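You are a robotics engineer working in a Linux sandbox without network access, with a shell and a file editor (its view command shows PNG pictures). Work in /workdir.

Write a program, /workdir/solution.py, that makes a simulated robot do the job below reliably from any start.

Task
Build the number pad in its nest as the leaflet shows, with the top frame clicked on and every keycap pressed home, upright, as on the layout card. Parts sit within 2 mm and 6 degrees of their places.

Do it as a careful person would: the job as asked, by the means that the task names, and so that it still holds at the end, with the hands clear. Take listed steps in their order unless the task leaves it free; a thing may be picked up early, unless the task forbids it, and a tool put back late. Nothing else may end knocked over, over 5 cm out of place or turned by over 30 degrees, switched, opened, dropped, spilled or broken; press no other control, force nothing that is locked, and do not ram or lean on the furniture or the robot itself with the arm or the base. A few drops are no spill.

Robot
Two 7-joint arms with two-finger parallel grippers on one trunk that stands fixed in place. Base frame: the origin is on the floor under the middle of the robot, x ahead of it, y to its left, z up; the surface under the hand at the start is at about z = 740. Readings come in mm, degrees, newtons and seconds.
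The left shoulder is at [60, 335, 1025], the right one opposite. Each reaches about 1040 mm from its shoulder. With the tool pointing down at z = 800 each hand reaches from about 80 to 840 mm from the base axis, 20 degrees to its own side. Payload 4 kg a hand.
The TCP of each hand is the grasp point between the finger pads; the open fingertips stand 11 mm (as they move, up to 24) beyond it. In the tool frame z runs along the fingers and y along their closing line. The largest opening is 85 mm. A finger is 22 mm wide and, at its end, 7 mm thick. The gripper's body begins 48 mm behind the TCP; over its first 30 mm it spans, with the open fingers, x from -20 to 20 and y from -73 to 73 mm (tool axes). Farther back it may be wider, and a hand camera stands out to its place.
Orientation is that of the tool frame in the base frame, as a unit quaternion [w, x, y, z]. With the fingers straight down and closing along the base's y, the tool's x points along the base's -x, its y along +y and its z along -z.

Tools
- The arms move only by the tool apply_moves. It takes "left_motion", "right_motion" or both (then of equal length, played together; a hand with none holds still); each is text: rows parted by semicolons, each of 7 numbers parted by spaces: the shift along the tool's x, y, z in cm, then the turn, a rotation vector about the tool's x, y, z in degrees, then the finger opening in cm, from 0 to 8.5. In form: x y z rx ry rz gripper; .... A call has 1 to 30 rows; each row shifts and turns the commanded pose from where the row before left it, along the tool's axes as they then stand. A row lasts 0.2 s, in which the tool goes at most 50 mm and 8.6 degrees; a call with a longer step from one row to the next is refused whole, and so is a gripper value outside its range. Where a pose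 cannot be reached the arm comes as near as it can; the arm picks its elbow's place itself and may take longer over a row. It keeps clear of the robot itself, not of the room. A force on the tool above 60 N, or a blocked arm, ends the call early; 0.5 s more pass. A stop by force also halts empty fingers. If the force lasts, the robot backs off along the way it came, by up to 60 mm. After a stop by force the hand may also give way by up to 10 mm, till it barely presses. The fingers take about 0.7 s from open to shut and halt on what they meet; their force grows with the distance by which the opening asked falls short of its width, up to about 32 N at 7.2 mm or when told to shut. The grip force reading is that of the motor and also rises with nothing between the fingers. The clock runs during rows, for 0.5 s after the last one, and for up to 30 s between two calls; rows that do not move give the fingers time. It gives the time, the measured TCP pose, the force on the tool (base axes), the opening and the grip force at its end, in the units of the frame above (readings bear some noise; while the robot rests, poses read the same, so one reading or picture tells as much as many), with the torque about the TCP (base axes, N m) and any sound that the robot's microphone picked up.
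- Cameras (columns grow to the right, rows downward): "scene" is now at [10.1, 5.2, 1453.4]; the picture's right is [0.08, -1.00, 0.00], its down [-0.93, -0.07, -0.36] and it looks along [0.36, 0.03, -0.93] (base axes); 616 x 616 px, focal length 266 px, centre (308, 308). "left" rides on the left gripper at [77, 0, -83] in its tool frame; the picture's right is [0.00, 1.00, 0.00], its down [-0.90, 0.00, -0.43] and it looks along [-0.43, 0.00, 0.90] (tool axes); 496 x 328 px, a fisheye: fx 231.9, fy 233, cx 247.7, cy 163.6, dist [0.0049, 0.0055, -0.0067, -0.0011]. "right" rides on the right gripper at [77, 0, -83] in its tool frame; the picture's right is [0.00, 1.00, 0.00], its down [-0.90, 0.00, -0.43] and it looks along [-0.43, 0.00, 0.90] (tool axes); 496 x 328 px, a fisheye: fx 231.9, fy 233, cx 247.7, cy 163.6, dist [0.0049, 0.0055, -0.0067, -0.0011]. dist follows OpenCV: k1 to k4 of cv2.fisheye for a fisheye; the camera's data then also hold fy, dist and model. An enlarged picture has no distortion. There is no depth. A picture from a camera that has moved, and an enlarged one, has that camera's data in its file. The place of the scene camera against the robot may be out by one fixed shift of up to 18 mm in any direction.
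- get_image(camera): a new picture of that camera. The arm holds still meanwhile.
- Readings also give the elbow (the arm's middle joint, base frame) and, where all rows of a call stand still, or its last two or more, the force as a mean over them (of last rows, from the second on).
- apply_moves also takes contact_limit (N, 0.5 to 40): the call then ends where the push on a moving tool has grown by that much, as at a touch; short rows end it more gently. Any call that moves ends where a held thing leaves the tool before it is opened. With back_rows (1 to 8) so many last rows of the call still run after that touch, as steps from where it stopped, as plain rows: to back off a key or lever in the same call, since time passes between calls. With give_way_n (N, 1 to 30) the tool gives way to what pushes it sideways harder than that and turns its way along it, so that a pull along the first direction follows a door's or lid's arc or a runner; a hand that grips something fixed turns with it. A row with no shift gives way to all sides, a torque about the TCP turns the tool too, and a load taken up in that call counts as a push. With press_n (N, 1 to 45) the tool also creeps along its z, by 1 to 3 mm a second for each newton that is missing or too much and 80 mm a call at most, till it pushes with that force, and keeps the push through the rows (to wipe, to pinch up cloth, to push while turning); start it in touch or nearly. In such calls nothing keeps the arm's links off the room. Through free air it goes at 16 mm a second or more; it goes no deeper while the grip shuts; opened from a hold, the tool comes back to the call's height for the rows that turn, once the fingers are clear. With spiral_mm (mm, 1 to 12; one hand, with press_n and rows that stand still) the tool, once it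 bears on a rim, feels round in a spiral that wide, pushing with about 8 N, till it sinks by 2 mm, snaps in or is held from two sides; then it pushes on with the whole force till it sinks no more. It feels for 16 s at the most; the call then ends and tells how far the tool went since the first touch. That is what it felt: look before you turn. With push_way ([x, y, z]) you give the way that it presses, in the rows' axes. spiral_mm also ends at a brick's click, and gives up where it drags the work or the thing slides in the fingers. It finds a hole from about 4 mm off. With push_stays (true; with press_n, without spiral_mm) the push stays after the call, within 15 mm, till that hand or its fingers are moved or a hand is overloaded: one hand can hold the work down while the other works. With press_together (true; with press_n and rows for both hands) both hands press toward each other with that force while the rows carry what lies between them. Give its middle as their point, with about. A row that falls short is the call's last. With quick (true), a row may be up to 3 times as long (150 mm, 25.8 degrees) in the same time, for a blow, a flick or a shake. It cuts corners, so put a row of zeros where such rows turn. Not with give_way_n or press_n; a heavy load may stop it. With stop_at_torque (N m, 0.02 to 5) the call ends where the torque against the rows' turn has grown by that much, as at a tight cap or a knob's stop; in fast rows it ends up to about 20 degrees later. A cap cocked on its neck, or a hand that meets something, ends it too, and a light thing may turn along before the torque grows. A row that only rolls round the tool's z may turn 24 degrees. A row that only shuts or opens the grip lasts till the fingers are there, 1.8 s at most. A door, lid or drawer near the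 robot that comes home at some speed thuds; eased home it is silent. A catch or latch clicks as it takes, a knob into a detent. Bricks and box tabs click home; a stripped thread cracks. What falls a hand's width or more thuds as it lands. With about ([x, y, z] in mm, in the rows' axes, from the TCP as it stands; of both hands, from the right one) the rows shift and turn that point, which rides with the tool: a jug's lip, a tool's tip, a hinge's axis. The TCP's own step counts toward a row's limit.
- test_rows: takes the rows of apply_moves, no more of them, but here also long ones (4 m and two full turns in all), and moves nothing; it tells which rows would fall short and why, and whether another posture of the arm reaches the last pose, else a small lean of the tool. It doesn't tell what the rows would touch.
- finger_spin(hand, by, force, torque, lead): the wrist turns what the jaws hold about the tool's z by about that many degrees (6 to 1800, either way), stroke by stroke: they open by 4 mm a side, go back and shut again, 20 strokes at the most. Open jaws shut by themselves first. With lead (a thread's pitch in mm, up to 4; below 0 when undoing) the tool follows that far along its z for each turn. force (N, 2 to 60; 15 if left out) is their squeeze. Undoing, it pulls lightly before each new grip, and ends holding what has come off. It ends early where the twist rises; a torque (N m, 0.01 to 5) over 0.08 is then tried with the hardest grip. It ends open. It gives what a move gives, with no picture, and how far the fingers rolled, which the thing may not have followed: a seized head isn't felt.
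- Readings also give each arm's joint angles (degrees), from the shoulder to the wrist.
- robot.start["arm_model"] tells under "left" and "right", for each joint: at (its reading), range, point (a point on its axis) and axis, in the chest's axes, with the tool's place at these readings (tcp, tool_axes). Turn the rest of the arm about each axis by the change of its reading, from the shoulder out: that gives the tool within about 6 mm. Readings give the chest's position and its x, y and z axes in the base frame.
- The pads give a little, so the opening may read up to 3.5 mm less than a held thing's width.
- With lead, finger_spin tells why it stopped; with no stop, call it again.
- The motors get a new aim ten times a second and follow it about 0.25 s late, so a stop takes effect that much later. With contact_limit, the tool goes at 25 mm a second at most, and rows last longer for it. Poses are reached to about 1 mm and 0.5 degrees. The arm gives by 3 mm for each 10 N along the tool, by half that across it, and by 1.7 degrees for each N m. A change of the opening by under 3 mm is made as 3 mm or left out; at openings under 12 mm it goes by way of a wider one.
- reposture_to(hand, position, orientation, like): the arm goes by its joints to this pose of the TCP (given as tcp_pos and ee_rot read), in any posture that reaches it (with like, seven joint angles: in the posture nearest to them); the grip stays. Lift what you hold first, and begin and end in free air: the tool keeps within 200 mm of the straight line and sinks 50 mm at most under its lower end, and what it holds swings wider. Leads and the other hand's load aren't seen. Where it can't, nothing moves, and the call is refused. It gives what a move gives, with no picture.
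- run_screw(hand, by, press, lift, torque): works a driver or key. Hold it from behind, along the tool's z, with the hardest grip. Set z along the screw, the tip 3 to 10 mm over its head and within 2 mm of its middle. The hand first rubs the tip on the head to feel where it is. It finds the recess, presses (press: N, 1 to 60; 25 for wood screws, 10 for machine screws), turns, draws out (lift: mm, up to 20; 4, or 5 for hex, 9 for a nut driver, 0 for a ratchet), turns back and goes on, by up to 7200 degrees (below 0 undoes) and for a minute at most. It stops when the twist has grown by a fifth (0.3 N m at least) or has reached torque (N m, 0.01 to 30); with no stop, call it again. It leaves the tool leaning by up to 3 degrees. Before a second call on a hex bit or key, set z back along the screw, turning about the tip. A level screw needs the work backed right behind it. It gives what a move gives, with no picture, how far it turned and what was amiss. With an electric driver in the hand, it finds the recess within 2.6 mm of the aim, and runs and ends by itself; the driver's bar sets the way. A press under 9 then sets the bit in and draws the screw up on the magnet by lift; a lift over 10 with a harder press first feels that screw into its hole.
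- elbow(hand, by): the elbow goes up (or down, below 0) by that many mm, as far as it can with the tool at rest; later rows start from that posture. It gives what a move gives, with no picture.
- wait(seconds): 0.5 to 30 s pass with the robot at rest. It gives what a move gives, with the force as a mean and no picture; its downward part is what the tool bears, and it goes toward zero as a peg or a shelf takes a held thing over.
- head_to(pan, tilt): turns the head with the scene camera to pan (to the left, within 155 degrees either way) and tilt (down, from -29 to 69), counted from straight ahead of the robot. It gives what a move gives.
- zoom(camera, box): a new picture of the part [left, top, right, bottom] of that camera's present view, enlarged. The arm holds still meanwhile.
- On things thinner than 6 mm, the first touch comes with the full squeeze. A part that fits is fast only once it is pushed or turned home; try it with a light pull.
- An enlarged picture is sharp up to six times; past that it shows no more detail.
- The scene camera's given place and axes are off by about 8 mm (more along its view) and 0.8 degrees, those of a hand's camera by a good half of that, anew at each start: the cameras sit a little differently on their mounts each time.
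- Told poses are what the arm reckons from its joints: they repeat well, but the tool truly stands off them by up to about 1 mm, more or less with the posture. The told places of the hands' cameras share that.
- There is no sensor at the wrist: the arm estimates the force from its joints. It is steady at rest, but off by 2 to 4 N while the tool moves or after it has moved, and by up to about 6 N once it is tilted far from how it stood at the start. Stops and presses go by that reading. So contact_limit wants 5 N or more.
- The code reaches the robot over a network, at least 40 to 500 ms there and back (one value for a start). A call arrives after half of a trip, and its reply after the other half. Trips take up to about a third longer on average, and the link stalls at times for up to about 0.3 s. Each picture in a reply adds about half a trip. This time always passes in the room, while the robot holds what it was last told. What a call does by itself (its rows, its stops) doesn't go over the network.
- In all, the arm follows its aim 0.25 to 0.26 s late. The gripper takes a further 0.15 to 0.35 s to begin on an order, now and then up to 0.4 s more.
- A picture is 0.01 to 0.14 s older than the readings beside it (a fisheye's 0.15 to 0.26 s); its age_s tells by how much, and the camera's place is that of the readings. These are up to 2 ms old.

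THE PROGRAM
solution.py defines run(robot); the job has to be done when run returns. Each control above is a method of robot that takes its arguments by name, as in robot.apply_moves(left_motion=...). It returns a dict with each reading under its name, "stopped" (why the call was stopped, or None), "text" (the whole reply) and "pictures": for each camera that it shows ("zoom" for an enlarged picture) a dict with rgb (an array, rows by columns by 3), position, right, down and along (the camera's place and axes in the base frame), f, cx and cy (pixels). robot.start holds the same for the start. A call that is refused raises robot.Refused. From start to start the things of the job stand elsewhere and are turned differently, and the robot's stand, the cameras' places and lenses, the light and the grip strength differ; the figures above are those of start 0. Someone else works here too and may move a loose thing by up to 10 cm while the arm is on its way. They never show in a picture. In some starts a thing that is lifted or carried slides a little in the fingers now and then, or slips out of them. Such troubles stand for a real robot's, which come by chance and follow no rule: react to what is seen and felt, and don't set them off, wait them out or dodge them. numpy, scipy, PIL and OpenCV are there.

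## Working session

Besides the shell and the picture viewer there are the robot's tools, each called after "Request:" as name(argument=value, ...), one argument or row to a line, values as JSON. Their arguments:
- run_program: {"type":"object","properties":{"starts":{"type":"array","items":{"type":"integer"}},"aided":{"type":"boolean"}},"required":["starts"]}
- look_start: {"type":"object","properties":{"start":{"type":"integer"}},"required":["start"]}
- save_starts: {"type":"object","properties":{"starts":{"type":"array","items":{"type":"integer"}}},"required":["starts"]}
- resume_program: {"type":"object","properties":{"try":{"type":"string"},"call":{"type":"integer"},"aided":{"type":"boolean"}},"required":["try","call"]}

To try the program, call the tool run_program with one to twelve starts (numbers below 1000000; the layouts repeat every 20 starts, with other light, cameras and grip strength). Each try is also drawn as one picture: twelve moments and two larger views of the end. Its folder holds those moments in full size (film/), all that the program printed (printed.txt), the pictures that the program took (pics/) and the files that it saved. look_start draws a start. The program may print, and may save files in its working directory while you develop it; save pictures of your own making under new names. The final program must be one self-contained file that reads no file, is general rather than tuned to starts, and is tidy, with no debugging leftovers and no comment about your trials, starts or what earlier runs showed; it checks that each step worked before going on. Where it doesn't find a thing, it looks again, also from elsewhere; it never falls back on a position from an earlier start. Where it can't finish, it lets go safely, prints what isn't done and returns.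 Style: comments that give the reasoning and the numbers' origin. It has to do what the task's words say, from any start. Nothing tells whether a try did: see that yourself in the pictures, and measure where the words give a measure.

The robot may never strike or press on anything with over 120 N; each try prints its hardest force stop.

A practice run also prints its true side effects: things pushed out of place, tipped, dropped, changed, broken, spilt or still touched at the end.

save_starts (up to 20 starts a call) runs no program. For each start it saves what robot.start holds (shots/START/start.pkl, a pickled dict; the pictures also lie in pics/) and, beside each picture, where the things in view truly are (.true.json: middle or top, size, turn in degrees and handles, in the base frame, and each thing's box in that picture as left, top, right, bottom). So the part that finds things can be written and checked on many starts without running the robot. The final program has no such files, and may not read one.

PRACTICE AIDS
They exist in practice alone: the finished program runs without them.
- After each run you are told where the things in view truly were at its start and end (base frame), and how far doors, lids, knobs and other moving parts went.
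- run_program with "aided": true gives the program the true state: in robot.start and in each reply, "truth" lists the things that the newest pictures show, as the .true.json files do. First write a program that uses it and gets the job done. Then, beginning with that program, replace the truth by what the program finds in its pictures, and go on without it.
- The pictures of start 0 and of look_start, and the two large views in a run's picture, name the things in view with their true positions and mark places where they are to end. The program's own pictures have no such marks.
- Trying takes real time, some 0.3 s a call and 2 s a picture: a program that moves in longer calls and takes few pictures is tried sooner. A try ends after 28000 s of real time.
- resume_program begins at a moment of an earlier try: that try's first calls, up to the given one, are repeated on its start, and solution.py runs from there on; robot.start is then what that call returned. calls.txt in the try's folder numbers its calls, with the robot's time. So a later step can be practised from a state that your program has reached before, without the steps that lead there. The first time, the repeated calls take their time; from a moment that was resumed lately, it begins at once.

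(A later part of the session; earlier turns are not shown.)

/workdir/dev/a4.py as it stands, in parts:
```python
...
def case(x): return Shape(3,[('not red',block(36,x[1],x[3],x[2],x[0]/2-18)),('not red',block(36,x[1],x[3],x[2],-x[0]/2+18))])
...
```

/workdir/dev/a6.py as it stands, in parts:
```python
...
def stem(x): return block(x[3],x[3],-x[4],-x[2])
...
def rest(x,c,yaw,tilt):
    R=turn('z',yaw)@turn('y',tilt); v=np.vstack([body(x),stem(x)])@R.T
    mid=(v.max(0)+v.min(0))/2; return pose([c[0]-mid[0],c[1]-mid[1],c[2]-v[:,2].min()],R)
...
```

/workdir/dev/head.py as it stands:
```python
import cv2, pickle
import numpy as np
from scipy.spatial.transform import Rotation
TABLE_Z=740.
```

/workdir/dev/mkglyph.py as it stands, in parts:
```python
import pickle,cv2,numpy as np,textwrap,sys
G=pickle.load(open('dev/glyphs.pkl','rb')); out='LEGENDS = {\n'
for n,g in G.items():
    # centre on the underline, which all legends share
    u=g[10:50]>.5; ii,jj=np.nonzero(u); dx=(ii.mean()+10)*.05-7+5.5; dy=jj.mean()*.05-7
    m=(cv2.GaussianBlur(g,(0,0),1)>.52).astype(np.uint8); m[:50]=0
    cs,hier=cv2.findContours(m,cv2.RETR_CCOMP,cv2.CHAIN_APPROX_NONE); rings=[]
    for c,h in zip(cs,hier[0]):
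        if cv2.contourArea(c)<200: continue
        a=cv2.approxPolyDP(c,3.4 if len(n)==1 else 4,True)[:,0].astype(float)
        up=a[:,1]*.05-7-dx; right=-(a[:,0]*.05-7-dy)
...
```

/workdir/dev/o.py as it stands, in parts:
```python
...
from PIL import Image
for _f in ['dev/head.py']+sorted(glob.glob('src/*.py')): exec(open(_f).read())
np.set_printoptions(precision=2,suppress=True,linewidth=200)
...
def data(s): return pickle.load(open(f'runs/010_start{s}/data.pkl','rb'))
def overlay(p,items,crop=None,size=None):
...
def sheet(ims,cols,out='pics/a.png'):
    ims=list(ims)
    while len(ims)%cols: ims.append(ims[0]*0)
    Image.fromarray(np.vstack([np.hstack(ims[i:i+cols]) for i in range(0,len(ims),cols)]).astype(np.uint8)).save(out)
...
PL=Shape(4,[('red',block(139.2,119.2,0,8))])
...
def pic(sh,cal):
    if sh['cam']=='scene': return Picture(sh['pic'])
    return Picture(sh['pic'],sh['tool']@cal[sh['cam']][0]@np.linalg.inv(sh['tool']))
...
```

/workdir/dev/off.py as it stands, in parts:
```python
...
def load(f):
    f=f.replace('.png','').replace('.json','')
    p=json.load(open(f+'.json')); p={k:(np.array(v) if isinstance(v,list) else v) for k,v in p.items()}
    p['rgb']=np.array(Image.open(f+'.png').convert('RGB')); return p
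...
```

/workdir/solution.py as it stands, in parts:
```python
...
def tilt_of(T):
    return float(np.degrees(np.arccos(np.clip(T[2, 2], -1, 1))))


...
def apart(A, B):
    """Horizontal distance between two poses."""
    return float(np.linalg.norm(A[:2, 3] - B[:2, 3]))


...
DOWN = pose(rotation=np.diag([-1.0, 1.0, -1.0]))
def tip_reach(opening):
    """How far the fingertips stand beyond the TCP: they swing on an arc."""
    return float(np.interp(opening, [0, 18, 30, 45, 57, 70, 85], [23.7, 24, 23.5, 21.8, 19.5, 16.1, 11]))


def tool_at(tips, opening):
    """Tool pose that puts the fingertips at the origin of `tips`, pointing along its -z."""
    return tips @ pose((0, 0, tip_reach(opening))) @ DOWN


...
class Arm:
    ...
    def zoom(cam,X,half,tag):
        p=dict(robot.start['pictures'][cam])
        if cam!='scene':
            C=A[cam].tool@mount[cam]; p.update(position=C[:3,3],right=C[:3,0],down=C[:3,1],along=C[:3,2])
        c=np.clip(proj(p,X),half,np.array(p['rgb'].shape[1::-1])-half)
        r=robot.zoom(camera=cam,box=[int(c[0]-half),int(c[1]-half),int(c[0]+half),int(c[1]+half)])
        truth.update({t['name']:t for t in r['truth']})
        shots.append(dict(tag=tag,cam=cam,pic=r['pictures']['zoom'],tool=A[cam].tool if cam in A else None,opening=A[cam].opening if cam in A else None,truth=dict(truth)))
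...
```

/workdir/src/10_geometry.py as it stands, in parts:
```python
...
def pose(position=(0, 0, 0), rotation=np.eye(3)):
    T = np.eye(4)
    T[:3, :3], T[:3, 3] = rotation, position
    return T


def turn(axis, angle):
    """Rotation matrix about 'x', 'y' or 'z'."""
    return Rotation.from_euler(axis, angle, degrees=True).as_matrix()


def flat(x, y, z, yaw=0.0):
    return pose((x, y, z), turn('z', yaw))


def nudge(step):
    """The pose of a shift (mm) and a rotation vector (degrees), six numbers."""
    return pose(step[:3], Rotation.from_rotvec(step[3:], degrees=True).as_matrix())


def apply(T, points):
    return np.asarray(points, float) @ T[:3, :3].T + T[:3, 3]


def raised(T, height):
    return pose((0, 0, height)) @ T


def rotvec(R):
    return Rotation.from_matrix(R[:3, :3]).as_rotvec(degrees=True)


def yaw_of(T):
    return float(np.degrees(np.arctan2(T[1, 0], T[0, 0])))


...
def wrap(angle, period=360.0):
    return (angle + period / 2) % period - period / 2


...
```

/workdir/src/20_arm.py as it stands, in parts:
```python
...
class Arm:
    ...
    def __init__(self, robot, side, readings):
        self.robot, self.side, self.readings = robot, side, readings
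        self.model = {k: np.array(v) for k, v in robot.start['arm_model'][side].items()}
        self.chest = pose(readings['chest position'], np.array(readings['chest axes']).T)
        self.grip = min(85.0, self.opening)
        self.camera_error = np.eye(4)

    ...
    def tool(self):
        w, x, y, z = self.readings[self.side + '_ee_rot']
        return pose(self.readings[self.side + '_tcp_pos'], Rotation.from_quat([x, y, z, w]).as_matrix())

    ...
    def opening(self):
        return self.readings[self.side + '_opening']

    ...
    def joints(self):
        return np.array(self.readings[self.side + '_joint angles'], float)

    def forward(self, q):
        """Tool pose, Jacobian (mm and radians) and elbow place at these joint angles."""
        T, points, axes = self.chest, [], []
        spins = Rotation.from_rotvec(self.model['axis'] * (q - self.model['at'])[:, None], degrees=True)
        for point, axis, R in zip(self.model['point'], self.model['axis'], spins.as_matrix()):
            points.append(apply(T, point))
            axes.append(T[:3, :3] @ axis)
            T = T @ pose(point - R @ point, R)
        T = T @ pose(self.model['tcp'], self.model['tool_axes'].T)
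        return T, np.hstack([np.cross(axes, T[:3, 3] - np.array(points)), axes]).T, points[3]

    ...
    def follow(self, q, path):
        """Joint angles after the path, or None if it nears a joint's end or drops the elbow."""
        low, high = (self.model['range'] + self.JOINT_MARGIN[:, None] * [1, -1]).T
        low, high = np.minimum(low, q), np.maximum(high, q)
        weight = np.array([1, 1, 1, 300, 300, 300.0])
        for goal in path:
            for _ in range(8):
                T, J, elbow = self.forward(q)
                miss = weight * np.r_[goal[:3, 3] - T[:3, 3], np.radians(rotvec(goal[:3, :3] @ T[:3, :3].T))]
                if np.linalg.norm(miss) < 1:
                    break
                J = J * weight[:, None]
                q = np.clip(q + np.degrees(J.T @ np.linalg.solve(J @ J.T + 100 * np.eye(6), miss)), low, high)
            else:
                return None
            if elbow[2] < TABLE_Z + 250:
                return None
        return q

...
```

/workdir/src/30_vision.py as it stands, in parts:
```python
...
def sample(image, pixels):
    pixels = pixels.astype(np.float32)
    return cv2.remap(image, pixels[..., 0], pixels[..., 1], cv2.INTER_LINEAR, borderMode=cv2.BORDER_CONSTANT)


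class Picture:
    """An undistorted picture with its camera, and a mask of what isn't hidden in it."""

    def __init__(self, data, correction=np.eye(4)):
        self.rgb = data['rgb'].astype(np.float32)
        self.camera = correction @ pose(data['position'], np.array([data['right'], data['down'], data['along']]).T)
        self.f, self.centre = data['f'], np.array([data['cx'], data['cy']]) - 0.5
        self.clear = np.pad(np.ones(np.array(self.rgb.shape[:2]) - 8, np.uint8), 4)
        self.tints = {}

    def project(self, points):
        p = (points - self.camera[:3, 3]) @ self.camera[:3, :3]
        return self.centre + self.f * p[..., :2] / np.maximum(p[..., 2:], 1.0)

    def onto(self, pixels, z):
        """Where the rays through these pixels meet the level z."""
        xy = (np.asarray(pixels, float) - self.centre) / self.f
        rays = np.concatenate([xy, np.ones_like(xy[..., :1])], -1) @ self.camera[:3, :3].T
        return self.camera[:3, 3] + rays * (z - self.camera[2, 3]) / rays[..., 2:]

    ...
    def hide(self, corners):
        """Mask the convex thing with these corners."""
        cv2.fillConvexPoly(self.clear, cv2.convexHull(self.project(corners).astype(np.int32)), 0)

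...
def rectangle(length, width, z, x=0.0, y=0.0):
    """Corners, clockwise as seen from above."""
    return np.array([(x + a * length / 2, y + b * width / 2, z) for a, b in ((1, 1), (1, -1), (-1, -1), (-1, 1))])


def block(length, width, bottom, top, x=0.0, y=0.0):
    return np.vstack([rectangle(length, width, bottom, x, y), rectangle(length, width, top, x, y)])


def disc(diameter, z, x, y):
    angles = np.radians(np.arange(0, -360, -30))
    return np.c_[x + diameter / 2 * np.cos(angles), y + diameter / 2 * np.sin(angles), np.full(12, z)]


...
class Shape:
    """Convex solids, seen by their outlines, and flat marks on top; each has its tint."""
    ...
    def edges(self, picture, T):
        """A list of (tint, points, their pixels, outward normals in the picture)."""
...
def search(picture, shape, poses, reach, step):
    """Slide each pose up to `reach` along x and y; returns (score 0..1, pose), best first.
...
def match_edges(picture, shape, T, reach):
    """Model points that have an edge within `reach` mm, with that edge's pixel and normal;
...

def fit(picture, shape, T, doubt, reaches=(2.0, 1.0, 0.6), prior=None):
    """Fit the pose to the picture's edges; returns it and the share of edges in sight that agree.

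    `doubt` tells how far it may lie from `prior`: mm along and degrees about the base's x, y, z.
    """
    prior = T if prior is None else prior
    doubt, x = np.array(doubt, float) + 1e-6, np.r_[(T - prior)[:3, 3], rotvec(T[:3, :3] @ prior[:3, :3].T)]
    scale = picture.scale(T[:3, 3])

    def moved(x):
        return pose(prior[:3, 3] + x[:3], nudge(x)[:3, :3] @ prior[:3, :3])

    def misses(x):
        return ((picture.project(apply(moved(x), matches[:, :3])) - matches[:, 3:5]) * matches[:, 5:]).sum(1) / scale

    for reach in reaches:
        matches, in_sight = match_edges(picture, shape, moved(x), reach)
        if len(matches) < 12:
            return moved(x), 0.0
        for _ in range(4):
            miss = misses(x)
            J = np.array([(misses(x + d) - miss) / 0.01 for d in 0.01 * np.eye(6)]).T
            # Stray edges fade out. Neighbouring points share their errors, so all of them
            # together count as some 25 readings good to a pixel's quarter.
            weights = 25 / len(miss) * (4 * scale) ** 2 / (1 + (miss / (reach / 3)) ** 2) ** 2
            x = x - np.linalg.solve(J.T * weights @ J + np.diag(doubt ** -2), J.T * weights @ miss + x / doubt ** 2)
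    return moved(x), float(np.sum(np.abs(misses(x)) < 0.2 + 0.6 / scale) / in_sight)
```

```bash
cd /workdir && python3 - <<'EOF'
s=open('src/30_vision.py').read()
old=s[s.index('def fit('):]
new='''def fit(picture, shape, T, doubt, reaches=(2.0, 1.0, 0.6), prior=None, axes=np.eye(3)):
    """Fit the pose to the picture's edges; returns it and the share of edges in sight that agree.

    `doubt` tells how far it may lie from `prior`: mm along and degrees about the three `axes`.
    """
    prior = T if prior is None else prior
    doubt = np.array(doubt, float) + 1e-4
    x = np.r_[(T - prior)[:3, 3] @ axes, rotvec(T[:3, :3] @ prior[:3, :3].T) @ axes]
    scale = picture.scale(T[:3, 3])

    def moved(x):
        return pose(prior[:3, 3] + axes @ x[:3], axes @ nudge(x)[:3, :3] @ axes.T @ prior[:3, :3])

    def misses(x):
        return ((picture.project(apply(moved(x), matches[:, :3])) - matches[:, 3:5]) * matches[:, 5:]).sum(1) / scale

    for reach in reaches:
        matches, in_sight = match_edges(picture, shape, moved(x), reach)
        if len(matches) < 12:
            return moved(x), 0.0
        for _ in range(4):
            miss = misses(x)
            J = np.array([(misses(x + d) - miss) / 0.01 for d in 0.01 * np.eye(6)]).T
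            # Stray edges fade out. Neighbouring points share their errors, so all of them
            # together count as some 25 readings good to half a pixel.
            weights = 25 / len(miss) * (2 * scale) ** 2 / (1 + (miss / (reach / 3)) ** 2) ** 2
            x = x - np.linalg.solve(J.T * weights @ J + np.diag(doubt ** -2), J.T * weights @ miss + x / doubt ** 2)
    return moved(x), float(np.sum(np.abs(misses(x)) < 0.2 + 0.6 / scale) / in_sight)
'''
open('src/30_vision.py','w').write(s.replace(old,new))
parts='''

# --------------------------------------------------------------------- parts
# Sizes are measured in the hand cameras' pictures. In each part's frame x points to the end
# with the pins, which is the top of the keypad, and z up.

# Keys as printed on the layout card, in the leaflet's order: row by row from the pins' end.
KEYS = ['7', '8', '9', '4', '5', '6', '1', '2', '3', '0', 'DEL', 'ENT']
HOLES = {name: (21.0 - 19 * (i // 3), 19.0 - 19 * (i % 3)) for i, name in enumerate(KEYS)}

# Heights over the table: the nest's plate, the case's floor, rim and pins, the finished pad's
# frame and keys, and the pedestals of the parts rest.
PLATE, FLOOR, RIM, PINS, FRAME_TOP, KEY_TOP, PEDESTAL = 8.0, 15.0, 21.7, 28.0, 30.0, 41.0, 17.0

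# The nest's frame lies on the table under the plate. The plate is 140 x 120 with bevelled edges.
PLATE_SOLID = ('red', block(139.2, 119.2, 0, PLATE))
NEST = Shape(4, [PLATE_SOLID])
CONTACTS = Shape(2, marks=[('light', [rectangle(9.5, 1.7, FLOOR, 40.8, 3.05 * i) for i in range(-3, 4)])])
BOLT_TABS = [block(26, 26, 0, 12, 0, y) for y in (-71, 71)]
PAD = Shape(3, [PLATE_SOLID, ('not red', block(100, 63, FLOOR - 1, FRAME_TOP))],
            [('dark', [rectangle(8.2, 8.2, FRAME_TOP, *hole) for hole in HOLES.values()])])

# A layer's frame lies in the middle of its underside. `squeeze` is how far the opening asked
# falls short of its width; `tips` is the fingertips' height over the underside.
Layer = namedtuple('Layer', 'name shape body width squeeze tips seat')
SHEET, FRAME = block(94, 57, 0, 1), block(100, 63, 0, 9)
MEMBRANE = Layer('green membrane', Shape(3, [('green', SHEET)], [
    ('white', [disc(6.3, 1, *hole) for hole in HOLES.values()]),
    ('dark', [disc(6, 1, 39.1, y) for y in (-19, 19)])]), SHEET, 57, 2.5, -3.5, FLOOR)
DOME_SHEET = Layer('blue dome sheet', Shape(3, [('blue', SHEET)], [
    ('dark', [disc(6, 1, 39.1, y) for y in (-19, 19)])]), SHEET, 57, 2.5, -3.5, FLOOR + 1)
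TOP_FRAME = Layer('top frame', Shape(3, marks=[
    ('dark', [rectangle(8.2, 8.2, 9, *hole) for hole in HOLES.values()] + [disc(5.7, 9, 39.5, y) for y in (-19, 19)]),
    ('green', [disc(4.8, 9, 40.8, 0)])]), FRAME, 63, 8, 2, FRAME_TOP - 9)

# A keycap's frame lies in the middle of its top: a tapered body on a square stem.
CAP_HEIGHT = 17.5
CAP_BODY = np.vstack([rectangle(15, 15, 0), rectangle(17.7, 17.7, -10.1)])
CAP_STEM = block(7, 7, -CAP_HEIGHT, -10.1)
CAP_MIDDLE = np.array([0, 0, -5.2])
# It rests on its stem, on the edges of stem and skirt, on a side, or on its top.
UPRIGHT, LEANING, ON_SIDE, ON_TOP = 0, 48, 97, 180
CAP_TINTS = {name: {'DEL': 'red', 'ENT': 'green'}.get(name, 'white') for name in KEYS}
INK_TINTS = {'white': 'dark', 'red': 'white', 'green': 'white'}

# Outlines of the legends as right,up in tenths of a mm from the top's middle. All are underlined.
'''+open('dev/legends.txt').read()+'''

def legend_rings(name):
    rings = [np.array([corner.split(',') for corner in ring.split()], float) / 10 for ring in LEGENDS[name].split('/')]
    return [np.c_[ring[:, 1], -ring[:, 0], np.zeros(len(ring))] for ring in rings] + [rectangle(1.1, 6.2, 0, -5.5)]


@cache
def cap_shape(tint, name=None):
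    marks = [(INK_TINTS[tint], legend_rings(name))] if name else []
    return Shape(1.2, [(tint, CAP_BODY), (tint, CAP_STEM)], marks)


@cache
def legend_image(name):
    """The legend on a grid of 0.25 mm that reaches 6.5 mm from the middle, slightly blurred."""
    fine = np.zeros((265, 265), np.uint8)
    cv2.fillPoly(fine, [np.round(132 + 20 * ring[:, 1::-1]).astype(np.int32) for ring in legend_rings(name)], 255)
    return cv2.GaussianBlur(fine.astype(np.float32), (0, 0), 7)[2::5, 2::5]


def legend_match(picture, T, name, slack=0.75):
    """Correlation of this legend with the top of a cap within `slack` mm of T."""
    top = sample(picture.tint(INK_TINTS[CAP_TINTS[name]]), picture.grid(T, 6.5 + slack, 0.25))
    return float(cv2.matchTemplate(top, legend_image(name), cv2.TM_CCOEFF_NORMED).max())


def resting(point, yaw, tilt):
    """A cap that rests on the level of `point`, its middle over it and its top tipped toward `yaw`."""
    R = turn('z', yaw) @ turn('y', tilt)
    lowest = (np.vstack([CAP_BODY, CAP_STEM]) @ R.T)[:, 2].min()
    return pose(point - np.r_[(R @ CAP_MIDDLE)[:2], lowest], R)


class Cap(namedtuple('Cap', 'name tint tilt pose score')):
    """A loose keycap as seen. Only an upright one has a name, and its pose then reads upright."""

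    @property
    def middle(self):
        return apply(self.pose, CAP_MIDDLE)

    @property
    def level(self):
        return apply(self.pose, np.vstack([CAP_BODY, CAP_STEM]))[:, 2].min()

    def distance(self, point):
        return float(np.linalg.norm(self.middle[:2] - point[:2]))


def identify_cap(picture, tint, pixel, level, level_doubt):
    """The best account of the blob at this pixel as a cap in one of its resting poses, or None."""
    best, shape = None, cap_shape(tint)
    for tilt in (UPRIGHT, LEANING, ON_SIDE, ON_TOP):
        point = picture.onto(pixel, level + (9 if tilt > LEANING else 13)) * [1, 1, 0] + [0, 0, level]
        yaws = range(0, 360 if tilt in (LEANING, ON_SIDE) else 90, 9)
        score, T = search(picture, shape, [resting(point, yaw, tilt) for yaw in yaws], 6, 0.6)[0]
        if score < 0.3:
            continue
        T, agreement = fit(picture, shape, T, [2, 2, level_doubt, 0, 0, 6], (1.5, 0.8, 0.6))
        name, sight = None, picture.camera[:3, 3] - T[:3, 3]
        if T[:3, 2] @ sight > 0.45 * np.linalg.norm(sight):
            # The top faces the camera, so a legend has to show on it.
            match, name, quarter = max((legend_match(picture, T @ flat(0, 0, 0, quarter), name), name, quarter)
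                                       for name in KEYS if CAP_TINTS[name] == tint for quarter in (0, 90, 180, 270))
            score += 2 * (match - 0.7)
            if tilt == UPRIGHT:
                T = T @ flat(0, 0, 0, quarter)
        score = (score + agreement) / 2
        if score > 0.55 and (best is None or score > best.score):
            best = Cap(name if tilt == UPRIGHT else None, tint, tilt, T, score)
    return best


def caps_in(picture, centre, radius, level_doubt=0.0, tints=tuple(INK_TINTS)):
    """The caps that rest on the level of `centre` within `radius` of it, best first."""
    grid = picture.grid(raised(pose(centre), 12), radius, 1.0)
    clear = cv2.erode(sample(picture.clear, grid), np.ones((13, 13)))
    caps = []
    for tint in tints:
        # A cap stands out from its surroundings, which the median gives, by its tint.
        plan = np.clip(sample(picture.tint(tint), grid) + (0 if tint == 'white' else 128), 0, 255).astype(np.uint8)
        excess = cv2.GaussianBlur(np.clip(cv2.subtract(plan, cv2.medianBlur(plan, 51)), 0, 60).astype(float), (0, 0), 5)
        peaks = (excess == cv2.dilate(excess, np.ones((15, 15)))) & (excess > 12) & (clear > 0)
        caps += [identify_cap(picture, tint, pixel, centre[2], level_doubt) for pixel in grid[peaks]]
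    return distinct([cap for cap in caps if cap])


def distinct(caps):
    """Of several accounts of one name or one place, keep the best."""
    kept = []
    for cap in sorted(caps, key=lambda cap: -cap.score):
        if all(cap.distance(other.middle) > 14 and (not cap.name or cap.name != other.name) for other in kept):
            kept.append(cap)
    return kept
'''
open('src/40_parts.py','w').write(parts)
open('dev/head.py','w').write('''import pickle
from collections import namedtuple
from functools import cache

import cv2
import numpy as np
from scipy.optimize import least_squares
from scipy.spatial.transform import Rotation
TABLE_Z=740.
''')
EOF
cat > dev/a8.py <<'EOF'
exec(open('dev/o.py').read())
C=pickle.load(open('dev/cal10.pkl','rb'))
NAMES=dict(zip('zero one two three four five six seven eight nine delete enter'.split(),list('0123456789')+['DEL','ENT']))
bad=[];good={'scene':[],'hand':[]}
for s in map(int,sys.argv[1:]):
    d=data(s); N=C[s]['left'][1]; best=None; t0=time.time(); n=0
    for t in d['shots'][:8]:
        q=Picture(t['pic']); sc,T=search(q,PL,[N@flat(0,0,0,a) for a in(-2,0,2)],40,2)[0]
        T,ag=fit(q,PL,T,[30,30,20,.8,.8,2],(8,4,2,1.5,1)); m=match_edges(q,PL,T,1)[0]
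        if best is None or len(m)*ag>best[0]: best=(len(m)*ag,T)
    corr=N@np.linalg.inv(best[1])
    for i,sh in enumerate(d['shots']):
        if sh['tag']=='tile': p=Picture(sh['pic'],corr); c=p.onto(np.array([308,308]),740); r=220; kind='scene'
        elif sh['tag'].endswith('keycap'): p=pic(sh,C[s]); c=np.r_[sh['truth'][sh['tag']]['centre'][:2],740]; r=45; kind='hand'
        else: continue
        for b in BOLT_TABS: p.hide(apply(N,b))
        caps=caps_in(p,c,r,0 if kind=='scene' else 1); n+=1
        tr={NAMES[k.split()[0]]:t for k,t in sh['truth'].items() if k.endswith('keycap')}
        for cap in caps:
            k=min(tr,key=lambda k:cap.distance(np.array(tr[k]['centre']))); t=tr.pop(k) if cap.distance(np.array(tr[k]['centre']))<12 else None
            if t is None: print(s,i,'FALSE',cap[:3],'%.2f'%cap.score,cap.middle-N[:3,3]); bad.append(overlay(p,[(cap_shape(cap.tint),cap.pose)],(cap.middle,22),190)); continue
            if abs(t['tilt']-cap.tilt)>10 or cap.name and (cap.name!=k or abs(wrap(yaw_of(cap.pose)-t['yaw']-90))>6):
                print(s,i,'WRONG',k,t['tilt'],cap[:3],'%.2f'%cap.score); bad.append(overlay(p,[(cap_shape(cap.tint),cap.pose)],(cap.middle,22),190))
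            else: good[kind].append((cap.score,cap.distance(np.array(t['centre'])),cap.tilt))
        for k,t in tr.items():
            X=np.array(t['centre']); px=p.project(X); m=16*p.scale(X)
            if m<px.min() and px.max()<len(p.rgb)-m and np.abs(X-c)[:2].max()<(r-8 if kind=='scene' else 10): print(s,i,'MISSED',kind,k,t['tilt']); bad.append(overlay(p,[],(X,22),190))
    print(s,'time/pic %.1f'%((time.time()-t0)/n))
for k,v in good.items():
    v=np.array(v); print(k,len(v),'upright',np.percentile(v[v[:,2]==0,0],[0,5,50]),'tipped',np.sort(v[v[:,2]>0,0]),'dist',np.percentile(v[:,1],[50,100]))
if bad: sheet(bad[:24],8,'pics/bad%s.png'%sys.argv[1])
EOF
(python3 dev/a8.py 10 15 16 18 > /tmp/o1 2>&1 &  python3 dev/a8.py 19 8 5 1 > /tmp/o2 2>&1; wait); cat /tmp/o1 /tmp/o2
```

```text
10 3 WRONG 2 0 (None, 'white', 180) 0.67
10 4 FALSE (None, 'white', 97) 0.66 [276.   -32.77   8.19]
10 5 FALSE (None, 'white', 97) 0.67 [310.26 -31.06   8.19]
10 5 FALSE (None, 'white', 97) 0.61 [279.39 -32.75   8.19]
10 time/pic 3.8
15 1 FALSE (None, 'red', 180) 0.57 [59.1  50.68  5.2 ]
15 4 FALSE (None, 'white', 180) 0.61 [311.   -66.66   5.2 ]
15 5 FALSE (None, 'red', 180) 0.57 [59.04 50.68  5.2 ]
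15 22 FALSE (None, 'white', 48) 0.59 [37.31 -3.91 10.54]
15 time/pic 3.8
16 4 FALSE (None, 'white', 97) 0.69 [277.29 -19.43   8.19]
16 5 FALSE (None, 'white', 97) 0.72 [277.19 -19.56   8.19]
16 time/pic 3.3
18 4 FALSE (None, 'white', 97) 0.57 [267.87 -71.05   8.19]
18 4 FALSE (None, 'red', 180) 0.56 [58.68 51.7   5.2 ]
18 4 FALSE (None, 'white', 180) 0.55 [ 244.91 -110.68    5.2 ]
18 5 FALSE (None, 'red', 180) 0.56 [58.69 51.7   5.2 ]
18 time/pic 2.9
scene 73 upright [0.96 1.01 1.2 ] tipped [0.79 0.82 0.83 0.83 0.86 0.87 0.87 0.92 1.11 1.13] dist [1.43 4.23]
hand 29 upright [0.68 0.87 1.19] tipped [0.71 0.73 0.86 0.86 0.89 0.9  0.9  0.9  1.18 1.18 1.2 ] dist [1.16 4.68]
19 4 FALSE (None, 'white', 180) 0.59 [249.79  20.83   5.2 ]
19 4 FALSE (None, 'white', 180) 0.59 [248.65  41.67   5.2 ]
19 4 FALSE (None, 'white', 97) 0.58 [225.4  -22.64   8.19]
19 4 FALSE (None, 'white', 97) 0.57 [ 274.89 -141.22    8.19]
19 5 FALSE (None, 'white', 97) 0.72 [274.23  44.19   8.19]
19 5 FALSE (None, 'white', 180) 0.59 [248.64  41.51   5.2 ]
19 time/pic 2.0
8 2 FALSE (None, 'red', 180) 0.59 [59.31 50.48  5.2 ]
8 4 FALSE (None, 'white', 97) 0.74 [314.51  14.57   8.19]
8 4 FALSE (None, 'white', 97) 0.66 [250.23  -5.95   8.19]
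8 4 FALSE (None, 'white', 180) 0.64 [315.74  -7.65   5.2 ]
8 4 FALSE (None, 'red', 180) 0.58 [59.2  50.42  5.2 ]
8 5 FALSE (None, 'white', 97) 0.67 [283.77 -28.18   8.19]
8 5 FALSE (None, 'white', 180) 0.64 [315.85 -29.61   5.2 ]
8 5 FALSE (None, 'white', 97) 0.60 [253.62 -27.11   8.19]
8 5 FALSE (None, 'white', 97) 0.60 [250.24  -6.3    8.19]
8 5 FALSE (None, 'white', 180) 0.57 [317.17  -7.68   5.2 ]
8 5 FALSE (None, 'red', 97) 0.57 [58.44 50.81  8.19]
8 time/pic 4.2
5 4 FALSE (None, 'white', 97) 0.68 [290.99 -71.18   8.19]
5 4 FALSE (None, 'white', 97) 0.58 [ 239.6  -109.67    8.19]
5 4 FALSE (None, 'white', 180) 0.57 [266.91 -49.18   5.2 ]
5 time/pic 3.9
1 4 FALSE (None, 'white', 180) 0.66 [285.65 -50.61   5.2 ]
1 4 FALSE (None, 'white', 180) 0.62 [226.33 -72.3    5.2 ]
1 4 FALSE (None, 'white', 180) 0.62 [286.61 -72.66   5.2 ]
1 20 MISSED hand ENT 0
1 time/pic 3.2
scene 60 upright [0.92 1.05 1.21] tipped [0.8  0.87] dist [2.03 4.99]
hand 19 upright [0.59 0.62 1.22] tipped [0.82 0.83 0.84 0.86 0.91 1.15] dist [1.   3.29]
```

```bash
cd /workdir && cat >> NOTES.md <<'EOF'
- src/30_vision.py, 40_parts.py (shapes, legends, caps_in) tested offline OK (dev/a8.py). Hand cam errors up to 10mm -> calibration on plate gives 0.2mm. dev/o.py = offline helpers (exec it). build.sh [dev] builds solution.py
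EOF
git mv 2>/dev/null; rm src/20_arm.py; cat > src/50_robot.py <<'EOF'


# --------------------------------------------------------------------- robot

class Mishap(Exception):
    """A step went wrong in a way that another attempt may mend."""


class Camera:
    """Takes enlarged pictures of a place. `error` is its measured misplacement on its carrier."""

    def __init__(self, robot, name, data, carrier=np.eye(4)):
        self.robot, self.name, self.data = robot, name, data
        self.mount = np.linalg.inv(carrier) @ camera_pose(data)
        self.error = np.eye(4)

    def look(self, point, radius, carrier=np.eye(4)):
        p = apply(np.linalg.inv(carrier @ self.error @ self.mount), point)
        size, aside = np.array(self.data['rgb'].shape[1::-1]), np.hypot(*p[:2]) + 1e-6
        if self.data.get('model') == 'fisheye':
            offset, half = np.arctan2(aside, p[2]), np.arctan(radius / np.linalg.norm(p))
        else:
            offset, half = aside / p[2], radius / p[2]
        # Enlarging more than six times shows no more detail.
        half = int(np.clip(self.data['f'] * half, size.max() / 12, size.min() / 2))
        middle = np.array([self.data['cx'], self.data['cy']]) + self.data['f'] * offset * p[:2] / aside
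        column, row = np.clip(middle, half, size - half).astype(int).tolist()
        reply = self.robot.zoom(camera=self.name, box=[column - half, row - half, column + half, row + half])
        return Picture(reply['pictures']['zoom'], carrier @ self.error @ np.linalg.inv(carrier))


class Arm:
    """One arm: its readings, its camera, a joint model to plan with, and its moves."""

    ROW_MM, ROW_DEG = 48.0, 8.3      # just under the longest row allowed
    JOINT_MARGIN = np.array([8, 8, 8, 2, 8, 5, 10])

    def __init__(self, robot, side):
        self.robot, self.side, self.readings = robot, side, robot.start
        self.sign = 1 if side == 'left' else -1
        self.model = {k: np.array(v) for k, v in robot.start['arm_model'][side].items()}
        self.chest = pose(robot.start['chest position'], np.array(robot.start['chest axes']).T)
        self.shoulder = apply(self.chest, self.model['point'][1])
        self.camera = Camera(robot, side, robot.start['pictures'][side], self.tool)
        self.grip = min(85.0, self.opening)
        # Beside the work and above all of it, where the arm hides nothing from the scene camera.
        self.parking = flat(330, self.sign * 430, TABLE_Z + 260, self.sign * 45) @ DOWN
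        self.parked_joints = None
        # The nest as this arm reckons it; its z is the table's.
        self.nest = flat(0, 0, TABLE_Z)
        self.heard = ''

    @property
    def tool(self):
        w, x, y, z = self.readings[self.side + '_ee_rot']
        return pose(self.readings[self.side + '_tcp_pos'], Rotation.from_quat([x, y, z, w]).as_matrix())

    @property
    def opening(self):
        return self.readings[self.side + '_opening']

    @property
    def joints(self):
        return np.array(self.readings[self.side + '_joint angles'], float)

    @property
    def table(self):
        return self.nest[2, 3]

    def look(self, point, radius):
        """A picture of that place, with the fingers masked."""
        picture = self.camera.look(point, radius, self.tool)
        tip, gap = tip_reach(self.opening), self.opening / 2
        for side in (-1, 1):
            root = rectangle(23, 22, tip - 38, 0, side * (gap + 11))
            picture.hide(apply(self.tool, np.vstack([rectangle(23, 8, tip + 0.5, 0, side * (gap + 4)), root])))
            picture.hide(apply(self.tool, np.vstack([root * [1.5, 1, 1], rectangle(40, 75, -48, 0, side * 37)])))
        return picture

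    # Planning

    def forward(self, q):
        """Tool pose, Jacobian (mm and radians) and elbow place at these joint angles."""
        T, points, axes = self.chest, [], []
        spins = Rotation.from_rotvec(self.model['axis'] * (q - self.model['at'])[:, None], degrees=True)
        for point, axis, R in zip(self.model['point'], self.model['axis'], spins.as_matrix()):
            points.append(apply(T, point))
            axes.append(T[:3, :3] @ axis)
            T = T @ pose(point - R @ point, R)
        T = T @ pose(self.model['tcp'], self.model['tool_axes'].T)
        return T, np.hstack([np.cross(axes, T[:3, 3] - np.array(points)), axes]).T, points[3]

    def between(self, A, B, extra_turns=0, bow=0.0, row_mm=ROW_MM):
        """Poses, a row apart, from A to B. The roll may go the long way round, and the path
        may bow away from the shoulder, near which the elbow cannot fold far enough."""
        relative = Rotation.from_matrix(A[:3, :3].T @ B[:3, :3])
        quat = relative.as_quat()
        roll = wrap(np.degrees(2 * np.arctan2(quat[2], quat[3])))
        lean = rotvec(relative.as_matrix() @ turn('z', -roll))
        roll += 360 * extra_turns
        shift = B[:3, 3] - A[:3, 3]
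        outward = (A[:3, 3] + shift / 2 - self.shoulder) * [1, 1, 0]
        outward *= bow / np.linalg.norm(outward)
        rows = max((np.linalg.norm(shift) + np.pi * bow) / row_mm, np.hypot(np.linalg.norm(lean), roll) / self.ROW_DEG)
        # Long moves start and end on a half step, which lets the arm settle sooner.
        steps = np.ones(int(rows) + 1) if rows < 1.5 else np.r_[0.5, np.ones(int(rows)), 0.5]
        return [pose(A[:3, 3] + s * shift + np.sin(np.pi * s) * outward,
                     A[:3, :3] @ nudge(np.r_[0, 0, 0, s * lean])[:3, :3] @ turn('z', s * roll))
                for s in np.cumsum(steps) / steps.sum()]

    def follow(self, q, path):
        """Joint angles after the path, or None if it nears a joint's end or drops the elbow."""
        low, high = (self.model['range'] + self.JOINT_MARGIN[:, None] * [1, -1]).T
        low, high = np.minimum(low, q), np.maximum(high, q)
        weight = np.array([1, 1, 1, 300, 300, 300.0])
        for goal in path:
            for _ in range(8):
                T, J, elbow = self.forward(q)
                miss = weight * np.r_[goal[:3, 3] - T[:3, 3], np.radians(rotvec(goal[:3, :3] @ T[:3, :3].T))]
                if np.linalg.norm(miss) < 1:
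                    break
                J = J * weight[:, None]
                q = np.clip(q + np.degrees(J.T @ np.linalg.solve(J @ J.T + 100 * np.eye(6), miss)), low, high)
            else:
                return None
            if elbow[2] < TABLE_Z + 250:
                return None
        return q

    def route(self, q, A, B, row_mm=ROW_MM):
        """(poses, joint angles at the end) of the shortest way from A to B, or None."""
        for bow in (0, 90) if apart(A, B) > 100 else (0,):
            for path in sorted((self.between(A, B, turns, bow, row_mm) for turns in (0, -1, 1)), key=len)[:2]:
                end = self.follow(q, path[1::2] + path[-1:])
                if end is not None:
                    return path, end
        return None

    def effort(self, poses):
        """Rows needed to pass through these poses in turn; infinite if the arm cannot."""
        q, here, rows = self.joints, self.tool, 0
        for goal in poses:
            way = self.route(q, here, goal)
            if way is None:
                return np.inf
            q, here, rows = way[1], goal, rows + len(way[0])
        # A nearly straight arm has little left for corrections.
            rows += max(0.0, 35 - q[3])
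        return rows

    # Moving

    def move(self, goal=None, grip=None, row_mm=ROW_MM, still=0, **options):
        """Go to `goal`, then stand for `still` rows. Returns whether a touch ended the move.

        Rows count from the measured pose, so that one move's error is taken out by the next.
        """
        self.grip = self.grip if grip is None else grip
        path, here = [], self.tool
        if goal is not None:
            way = self.route(self.joints, here, goal, row_mm)
            path = way[0] if way else self.between(here, goal, row_mm=row_mm)
        steps = [np.linalg.inv(A) @ B for A, B in zip([here] + path, path)] + [np.eye(4)] * still
        rows = [' '.join('%.4f' % v for v in (*S[:3, 3] / 10, *rotvec(S), self.grip / 10)) for S in steps]
        for first in range(0, len(rows), 30):
            self.readings = self.robot.apply_moves(**{self.side + '_motion': ';'.join(rows[first:first + 30])}, **options)
            self.heard += ' '.join(re.findall(r'heard:.*', self.readings['text']))
            stop = self.readings['stopped']
            if stop and options and 'left the tool' not in stop:
                return True
            if stop:
                raise Mishap(stop)
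        return False

    def go(self, goal, within=3.0, **options):
        """Move through free air till the tool is within that many mm of `goal`."""
        for _ in range(3):
            self.move(goal, **options)
            miss = np.linalg.inv(goal) @ self.tool
            miss = max(np.linalg.norm(miss[:3, 3]), np.linalg.norm(rotvec(miss)) / 2)
            if miss < within:
                return
        if miss > 3:
            raise Mishap('the %s arm fell short' % self.side)

    def lower(self, goal, row_mm=3.0):
        """Move slowly, ending at a touch. Returns how far above `goal` the tool stands."""
        self.move(goal, row_mm=row_mm, contact_limit=6)
        return self.tool[2, 3] - goal[2, 3]

    def set_grip(self, opening):
        self.move(grip=opening, still=1)

    def above(self, T):
        """T raised to the height at which fingers and load pass over the finished pad."""
        return raised(T, max(0.0, self.table + 90 - T[2, 3]))

    def rise(self, **options):
        if self.tool[2, 3] < self.table + 80:
            self.go(self.above(self.tool), within=8, **options)

    def travel(self, goal, **options):
        """Up, across and down to `goal`."""
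        if apart(self.tool, goal) > 10:
            self.rise()
            if self.route(self.joints, self.tool, self.above(goal)) is None:
                raise Mishap('the %s arm has no way there' % self.side)
            if goal[2, 3] < self.table + 80:
                self.move(self.above(goal))
        self.go(goal, **options)

    def park(self):
        if np.linalg.norm((self.tool - self.parking)[:3, 3]) > 10:
            self.rise()
            if self.route(self.joints, self.tool, self.parking) is None:
                self.reset_posture()
            else:
                self.move(self.parking)
        if self.parked_joints is None:
            self.parked_joints = self.joints

    def reset_posture(self):
        """Park by the joints, in the posture of the first parking: the elbow drifts over many moves."""
        self.move(raised(self.tool, self.parking[2, 3] - self.tool[2, 3]))
        x, y, z, w = Rotation.from_matrix(self.parking[:3, :3]).as_quat().tolist()
        like = self.model['at'] if self.parked_joints is None else self.parked_joints
        self.readings = self.robot.reposture_to(hand=self.side, position=self.parking[:3, 3].tolist(),
                                                orientation=[w, x, y, z], like=like.tolist())
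EOF
python3 - <<'EOF'
s=open('/workdir/src/50_robot.py').read()
s=s.replace("        # A nearly straight arm has","            # A nearly straight arm has"); open('/workdir/src/50_robot.py','w').write(s)
s=open('/workdir/src/30_vision.py').read()
s=s.replace("correction @ pose(data['position'], np.array([data['right'], data['down'], data['along']]).T)","correction @ camera_pose(data)")
s=s.replace("class Picture:","def camera_pose(data):\n    return pose(data['position'], np.array([data['right'], data['down'], data['along']]).T)\n\n\nclass Picture:")
open('/workdir/src/30_vision.py','w').write(s)
EOF
cat > src/00_head.py <<'EOF'
"""Builds the number pad in its nest: membrane, dome sheet, top frame, then the keycaps by rows.

The scene camera finds the parts and reads the keycaps. Each hand camera is calibrated on the
nest and then does the fine work: it measures a part before the grip, measures it again in the
fingers together with its target, and checks it once it is in place.
"""
import re
from collections import namedtuple
from functools import cache

import cv2
import numpy as np
from scipy.optimize import least_squares
from scipy.spatial.transform import Rotation

TABLE_Z = 740.0      # as the task gives it; each hand measures it again by touch
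EOF
echo "import pickle" > dev/head.py
cat > src/60_mat.py <<'EOF'


# ----------------------------------------------------------------------- mat

class Mat:
    """A plan of the work mat from one scene picture: how far it reaches and where it is bare."""

    HALF, STEP = 520, 4.0

    def __init__(self, picture, nest):
        self.centre = nest[:3, 3]
        grid = picture.grid(pose(self.centre), self.HALF, self.STEP)
        colour = np.log(sample(cv2.GaussianBlur(picture.rgb, (0, 0), 1.2), grid) + 5)
        hue = colour[..., [0, 2]] - colour[..., [1]]
        # Round the nest the mat's colour is the commonest. Hue ignores shadows, and in
        # it the mat's sheen shifts red more than blue.
        near = slice(len(hue) // 2 - 45, len(hue) // 2 + 45)
        bare = (np.abs(hue - np.median(hue[near, near], (0, 1))) < [0.3, 0.17]).all(2).astype(np.uint8)
        bare = cv2.morphologyEx(bare, cv2.MORPH_OPEN, np.ones((3, 3)))
        # Closing by 44 mm wipes out the keycaps, which are tracked one by one.
        bare = cv2.morphologyEx(bare, cv2.MORPH_CLOSE, cv2.getStructuringElement(cv2.MORPH_ELLIPSE, (11, 11)))
        outline = max(cv2.findContours(bare, cv2.RETR_EXTERNAL, cv2.CHAIN_APPROX_SIMPLE)[0], key=cv2.contourArea)
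        self.area = cv2.fillPoly(np.zeros_like(bare), [outline], 1)
        self.room = self.STEP * cv2.distanceTransform(np.pad(bare * self.area, 1), cv2.DIST_L2, 5)[1:-1, 1:-1]

    def cell(self, point):
        cell = np.round((point[:2] - self.centre[:2] + self.HALF) / self.STEP).astype(int)
        return tuple(np.clip(cell, 0, len(self.area) - 1))

    def holds(self, point):
        """Whether the point lies on the mat or on something that lies on it. The cards stand outside."""
        return bool(self.area[self.cell(point)])

    def room_at(self, point):
        """Distance to the mat's edge or to the nearest thing larger than a keycap."""
        return self.room[self.cell(point)]

    def free_spot(self, caps):
        """A bare place near the nest, with room for a leaning hand."""
        ticks = np.arange(-self.HALF, self.HALF + 1, self.STEP)
        points = self.centre + np.stack([*np.meshgrid(ticks, ticks, indexing='ij'), 0 * self.room], -1)
        room = np.min([self.room] + [np.linalg.norm((points - cap.middle)[..., :2], axis=2) - 10 for cap in caps], 0)
        # Both arms work best some 450 mm straight ahead.
        merit = np.minimum(room, 55) - 0.04 * np.linalg.norm(points[..., :2] - [450, 0], axis=2)
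        return points[np.unravel_index(merit.argmax(), merit.shape)]
EOF
cat > src/70_job.py <<'EOF'


# ----------------------------------------------------------------------- job

CAP_OPENING = 30         # 6 mm of play on each side of a cap
CAP_GRIP_DEPTH = 3.5     # so that the fingertips still clear the seated caps with the stem in its hole

# A way to move a keycap: the arm, the tool's pose at the grip, and the cap's pose when let go.
# Without such a pose the cap goes to its hole.
Transfer = namedtuple('Transfer', 'arm grasp release')


class Job:

    def __init__(self, robot):
        self.robot = robot
        self.arms = [Arm(robot, 'left'), Arm(robot, 'right')]
        self.scene = Camera(robot, 'scene', robot.start['pictures']['scene'])
        self.nest = self.mat = self.spot = None
        self.loose = []          # loose keycaps as last seen
        self.done = []           # names of the layers and keys that are in place

    def use(self, arm):
        """Only one arm is over the work at a time."""
        for other in self.arms:
            if other is not arm:
                other.park()
        return arm

    def overview(self, point, radius):
        self.use(None)
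        return self.scene.look(point, radius)

    def attempt(self, what, step, tries):
        """Repeat `step` till it reports success, letting go and backing off after each mishap."""
        for _ in range(tries):
            try:
                if step():
                    return
            except Mishap as mishap:
                print('%s: %s' % (what, mishap))
                self.let_go()
        raise Mishap('gave up on ' + what)

    def let_go(self):
        for arm in self.arms:
            if arm.grip < arm.opening - 1:
                # Whatever is still between the fingers is set down first.
                arm.lower(raised(arm.tool, arm.table + tip_reach(arm.opening) + 2 - arm.tool[2, 3]), row_mm=5)
                arm.set_grip(min(85, arm.opening + 10))
            arm.rise()

    # The nest

    def find_nest(self):
        """Place the nest by the scene camera, good to some 30 mm; turn the head if it doesn't show."""
        for pan in (None, 0, 35, -35):
            if pan is not None:
                self.robot.head_to(pan=pan, tilt=58)
                self.scene = Camera(self.robot, 'scene', self.robot.get_image(camera='scene')['pictures']['scene'])
            middle = flat(480, 0, TABLE_Z)
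            picture = self.overview(middle[:3, 3], 380)
            score, self.nest = search(picture, NEST, [middle @ flat(0, 0, 0, a) for a in range(-90, 90, 4)], 300, 3)[0]
            if score > 0.55:
                return True
        return False

    def calibrate(self, arm):
        """Measure the hand camera's misplacement and the nest's pose together.

        The misplacement turns with the hand while the nest doesn't, so three views tell them
        apart, all but their heights. A touch on the case's floor settles those.
        """
        views, nest = [], self.nest
        for yaw in (0, 90, 180):
            self.use(arm).travel(flat(*nest[:2, 3], TABLE_Z + 120, arm.sign * yaw) @ pose((15, 0, 0)) @ DOWN,
                                 grip=85, still=2)
            picture = arm.look(nest[:3, 3], 130)
            guesses = [search(picture, NEST, [nest @ flat(0, 0, dz, a) for a in (-4, -2, 0, 2, 4)], 45, 1.5)[0]
                       for dz in (-12, -6, 0, 6, 12)]
            seen, agreement = fit(picture, NEST, max(guesses, key=lambda guess: guess[0])[1],
                                  [10, 10, 10, 2, 2, 3], (5, 2, 1, 0.6))
            if agreement < 0.7:
                raise Mishap('the nest is not clear in the hand camera')
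            # The gold contacts mark the keypad's top.
            seen = max((search(picture, CONTACTS, [seen @ flat(0, 0, 0, a)], 2, 0.4)[0][0], a) for a in (0, 180))[1], seen
            seen = seen[1] @ flat(0, 0, 0, seen[0])
            views.append((arm.tool, arm.tool @ np.linalg.inv(arm.tool @ arm.camera.error) @ seen))
            arm.camera.error, nest = self.solve_views(views, TABLE_Z)
        floor = tool_at(flat(*nest[:2, 3], TABLE_Z + FLOOR, arm.sign * 90), 0)
        arm.go(raised(floor, 25), grip=0)
        if not arm.move(raised(floor, -25), row_mm=3, contact_limit=6):
            raise Mishap('the floor of the case was not felt')
        arm.camera.error, arm.nest = self.solve_views(views, arm.tool[2, 3] - tip_reach(0) - FLOOR)
        self.nest = arm.nest
        arm.rise()
        return True

    @staticmethod
    def solve_views(views, table):
        """The camera's error and the nest's pose that make (tool, nest as seen) pairs agree."""
        corners, first = rectangle(140, 120, PLATE), views[0][1]

        def nest(x):
            return flat(*first[:2, 3] + x[6:8], table, yaw_of(first) + x[8])

        def misses(x):
            seen = [apply(tool @ nudge(x[:6]) @ np.linalg.inv(tool) @ T, corners) for tool, T in views]
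            # Told poses are good to about 0.7 mm, the camera's place to 5 mm and 0.5 degrees.
            return np.r_[np.ravel(seen - apply(nest(x), corners)) / 0.7, x[:6] / [5, 5, 5, 0.5, 0.5, 0.5]]

        x = least_squares(misses, np.zeros(9)).x
        return nudge(x[:6]), nest(x)

    def map_table(self):
        """Set the scene camera right by the nest that the hands have measured, and map the mat."""
        picture = self.overview(self.nest[:3, 3], 130)
        seen = search(picture, NEST, [self.nest @ flat(0, 0, 0, a) for a in (-2, 0, 2)], 45, 2)[0][1]
        seen, agreement = fit(picture, NEST, seen, [30, 30, 20, 0.6, 0.6, 2], (8, 4, 2, 1.5, 1))
        if agreement < 0.7:
            raise Mishap('the nest is not clear in the scene camera')
        self.scene.error = self.nest @ np.linalg.inv(seen) @ self.scene.error
        self.mat = Mat(self.overview(self.nest[:3, 3], Mat.HALF), self.nest)
        return True

    # The three layers

    def find_layer(self, layer):
        """Look on the left, where the parts rest stands, then in the nest, then farther round."""
        for x, y in ((-30, 260), (0, 0), (0, -260), (-200, 260), (-200, 0)):
            middle = flat(*self.nest[:3, 3] + [x, y, PEDESTAL])
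            picture = self.overview(middle[:3, 3], 210)
            T = search(picture, layer.shape, [middle @ flat(0, 0, 0, a) for a in range(0, 360, 4)], 180, 1.5)[0][1]
            T, agreement = fit(picture, layer.shape, T, [3, 3, 3, 0, 0, 4], (2.5, 1.5))
            if agreement > 0.55:
                return T
        raise Mishap('not found')

    def view_layer(self, arm, layer, T):
        """The layer's pose near T, by the hand camera."""
        picture = arm.look(T[:3, 3], 75)
        T = search(picture, layer.shape, [T @ flat(0, 0, 0, a) for a in range(-12, 13, 3)], 22, 1)[0][1]
        # Its far end stands high if it has caught on the pins.
        fits = [fit(picture, layer.shape, T @ nudge([0, 0, lift, 0, -1.2 * lift, 0]), [3, 3, 3, 3, 5, 3], (4, 2, 1, 0.6))
                for lift in (0, 6)]
        T, agreement = max(fits, key=lambda result: result[1])
        if agreement < 0.55:
            raise Mishap('not where it was')
        return T

    def layer_grasp(self, arm, layer, T, half_turn):
        """Fingers at the middle of the long sides, where the case's walls leave gaps for them."""
        height = T[2, 3] + layer.tips
        if apart(T, arm.nest) < 10:
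            T, height = arm.nest, max(height, arm.table + layer.seat + 0.5)
        return tool_at(flat(*T[:2, 3], height, yaw_of(T) + half_turn), layer.width)

    def lay(self, layer):
        """One attempt to bring a layer from wherever it lies into the case."""
        T = self.find_layer(layer)
        efforts = {}
        for arm in self.arms:
            for half_turn in (0, 180):
                grasp = self.layer_grasp(arm, layer, T, half_turn)
                target = self.layer_grasp(arm, layer, raised(arm.nest, layer.seat), half_turn)
                efforts[arm, half_turn] = arm.effort([arm.above(grasp), grasp, arm.above(grasp), arm.above(target)])
        arm, half_turn = min(efforts, key=efforts.get)
        if efforts[arm, half_turn] == np.inf:
            raise Mishap('out of reach')
        for _ in range(4):
            self.use(arm).travel(arm.above(self.layer_grasp(arm, layer, T, half_turn)), grip=layer.width + 12, still=2)
            T = self.view_layer(arm, layer, T)
            # In the case no corner stands more than 2.5 mm off; one on a wall or pin is 6 mm up.
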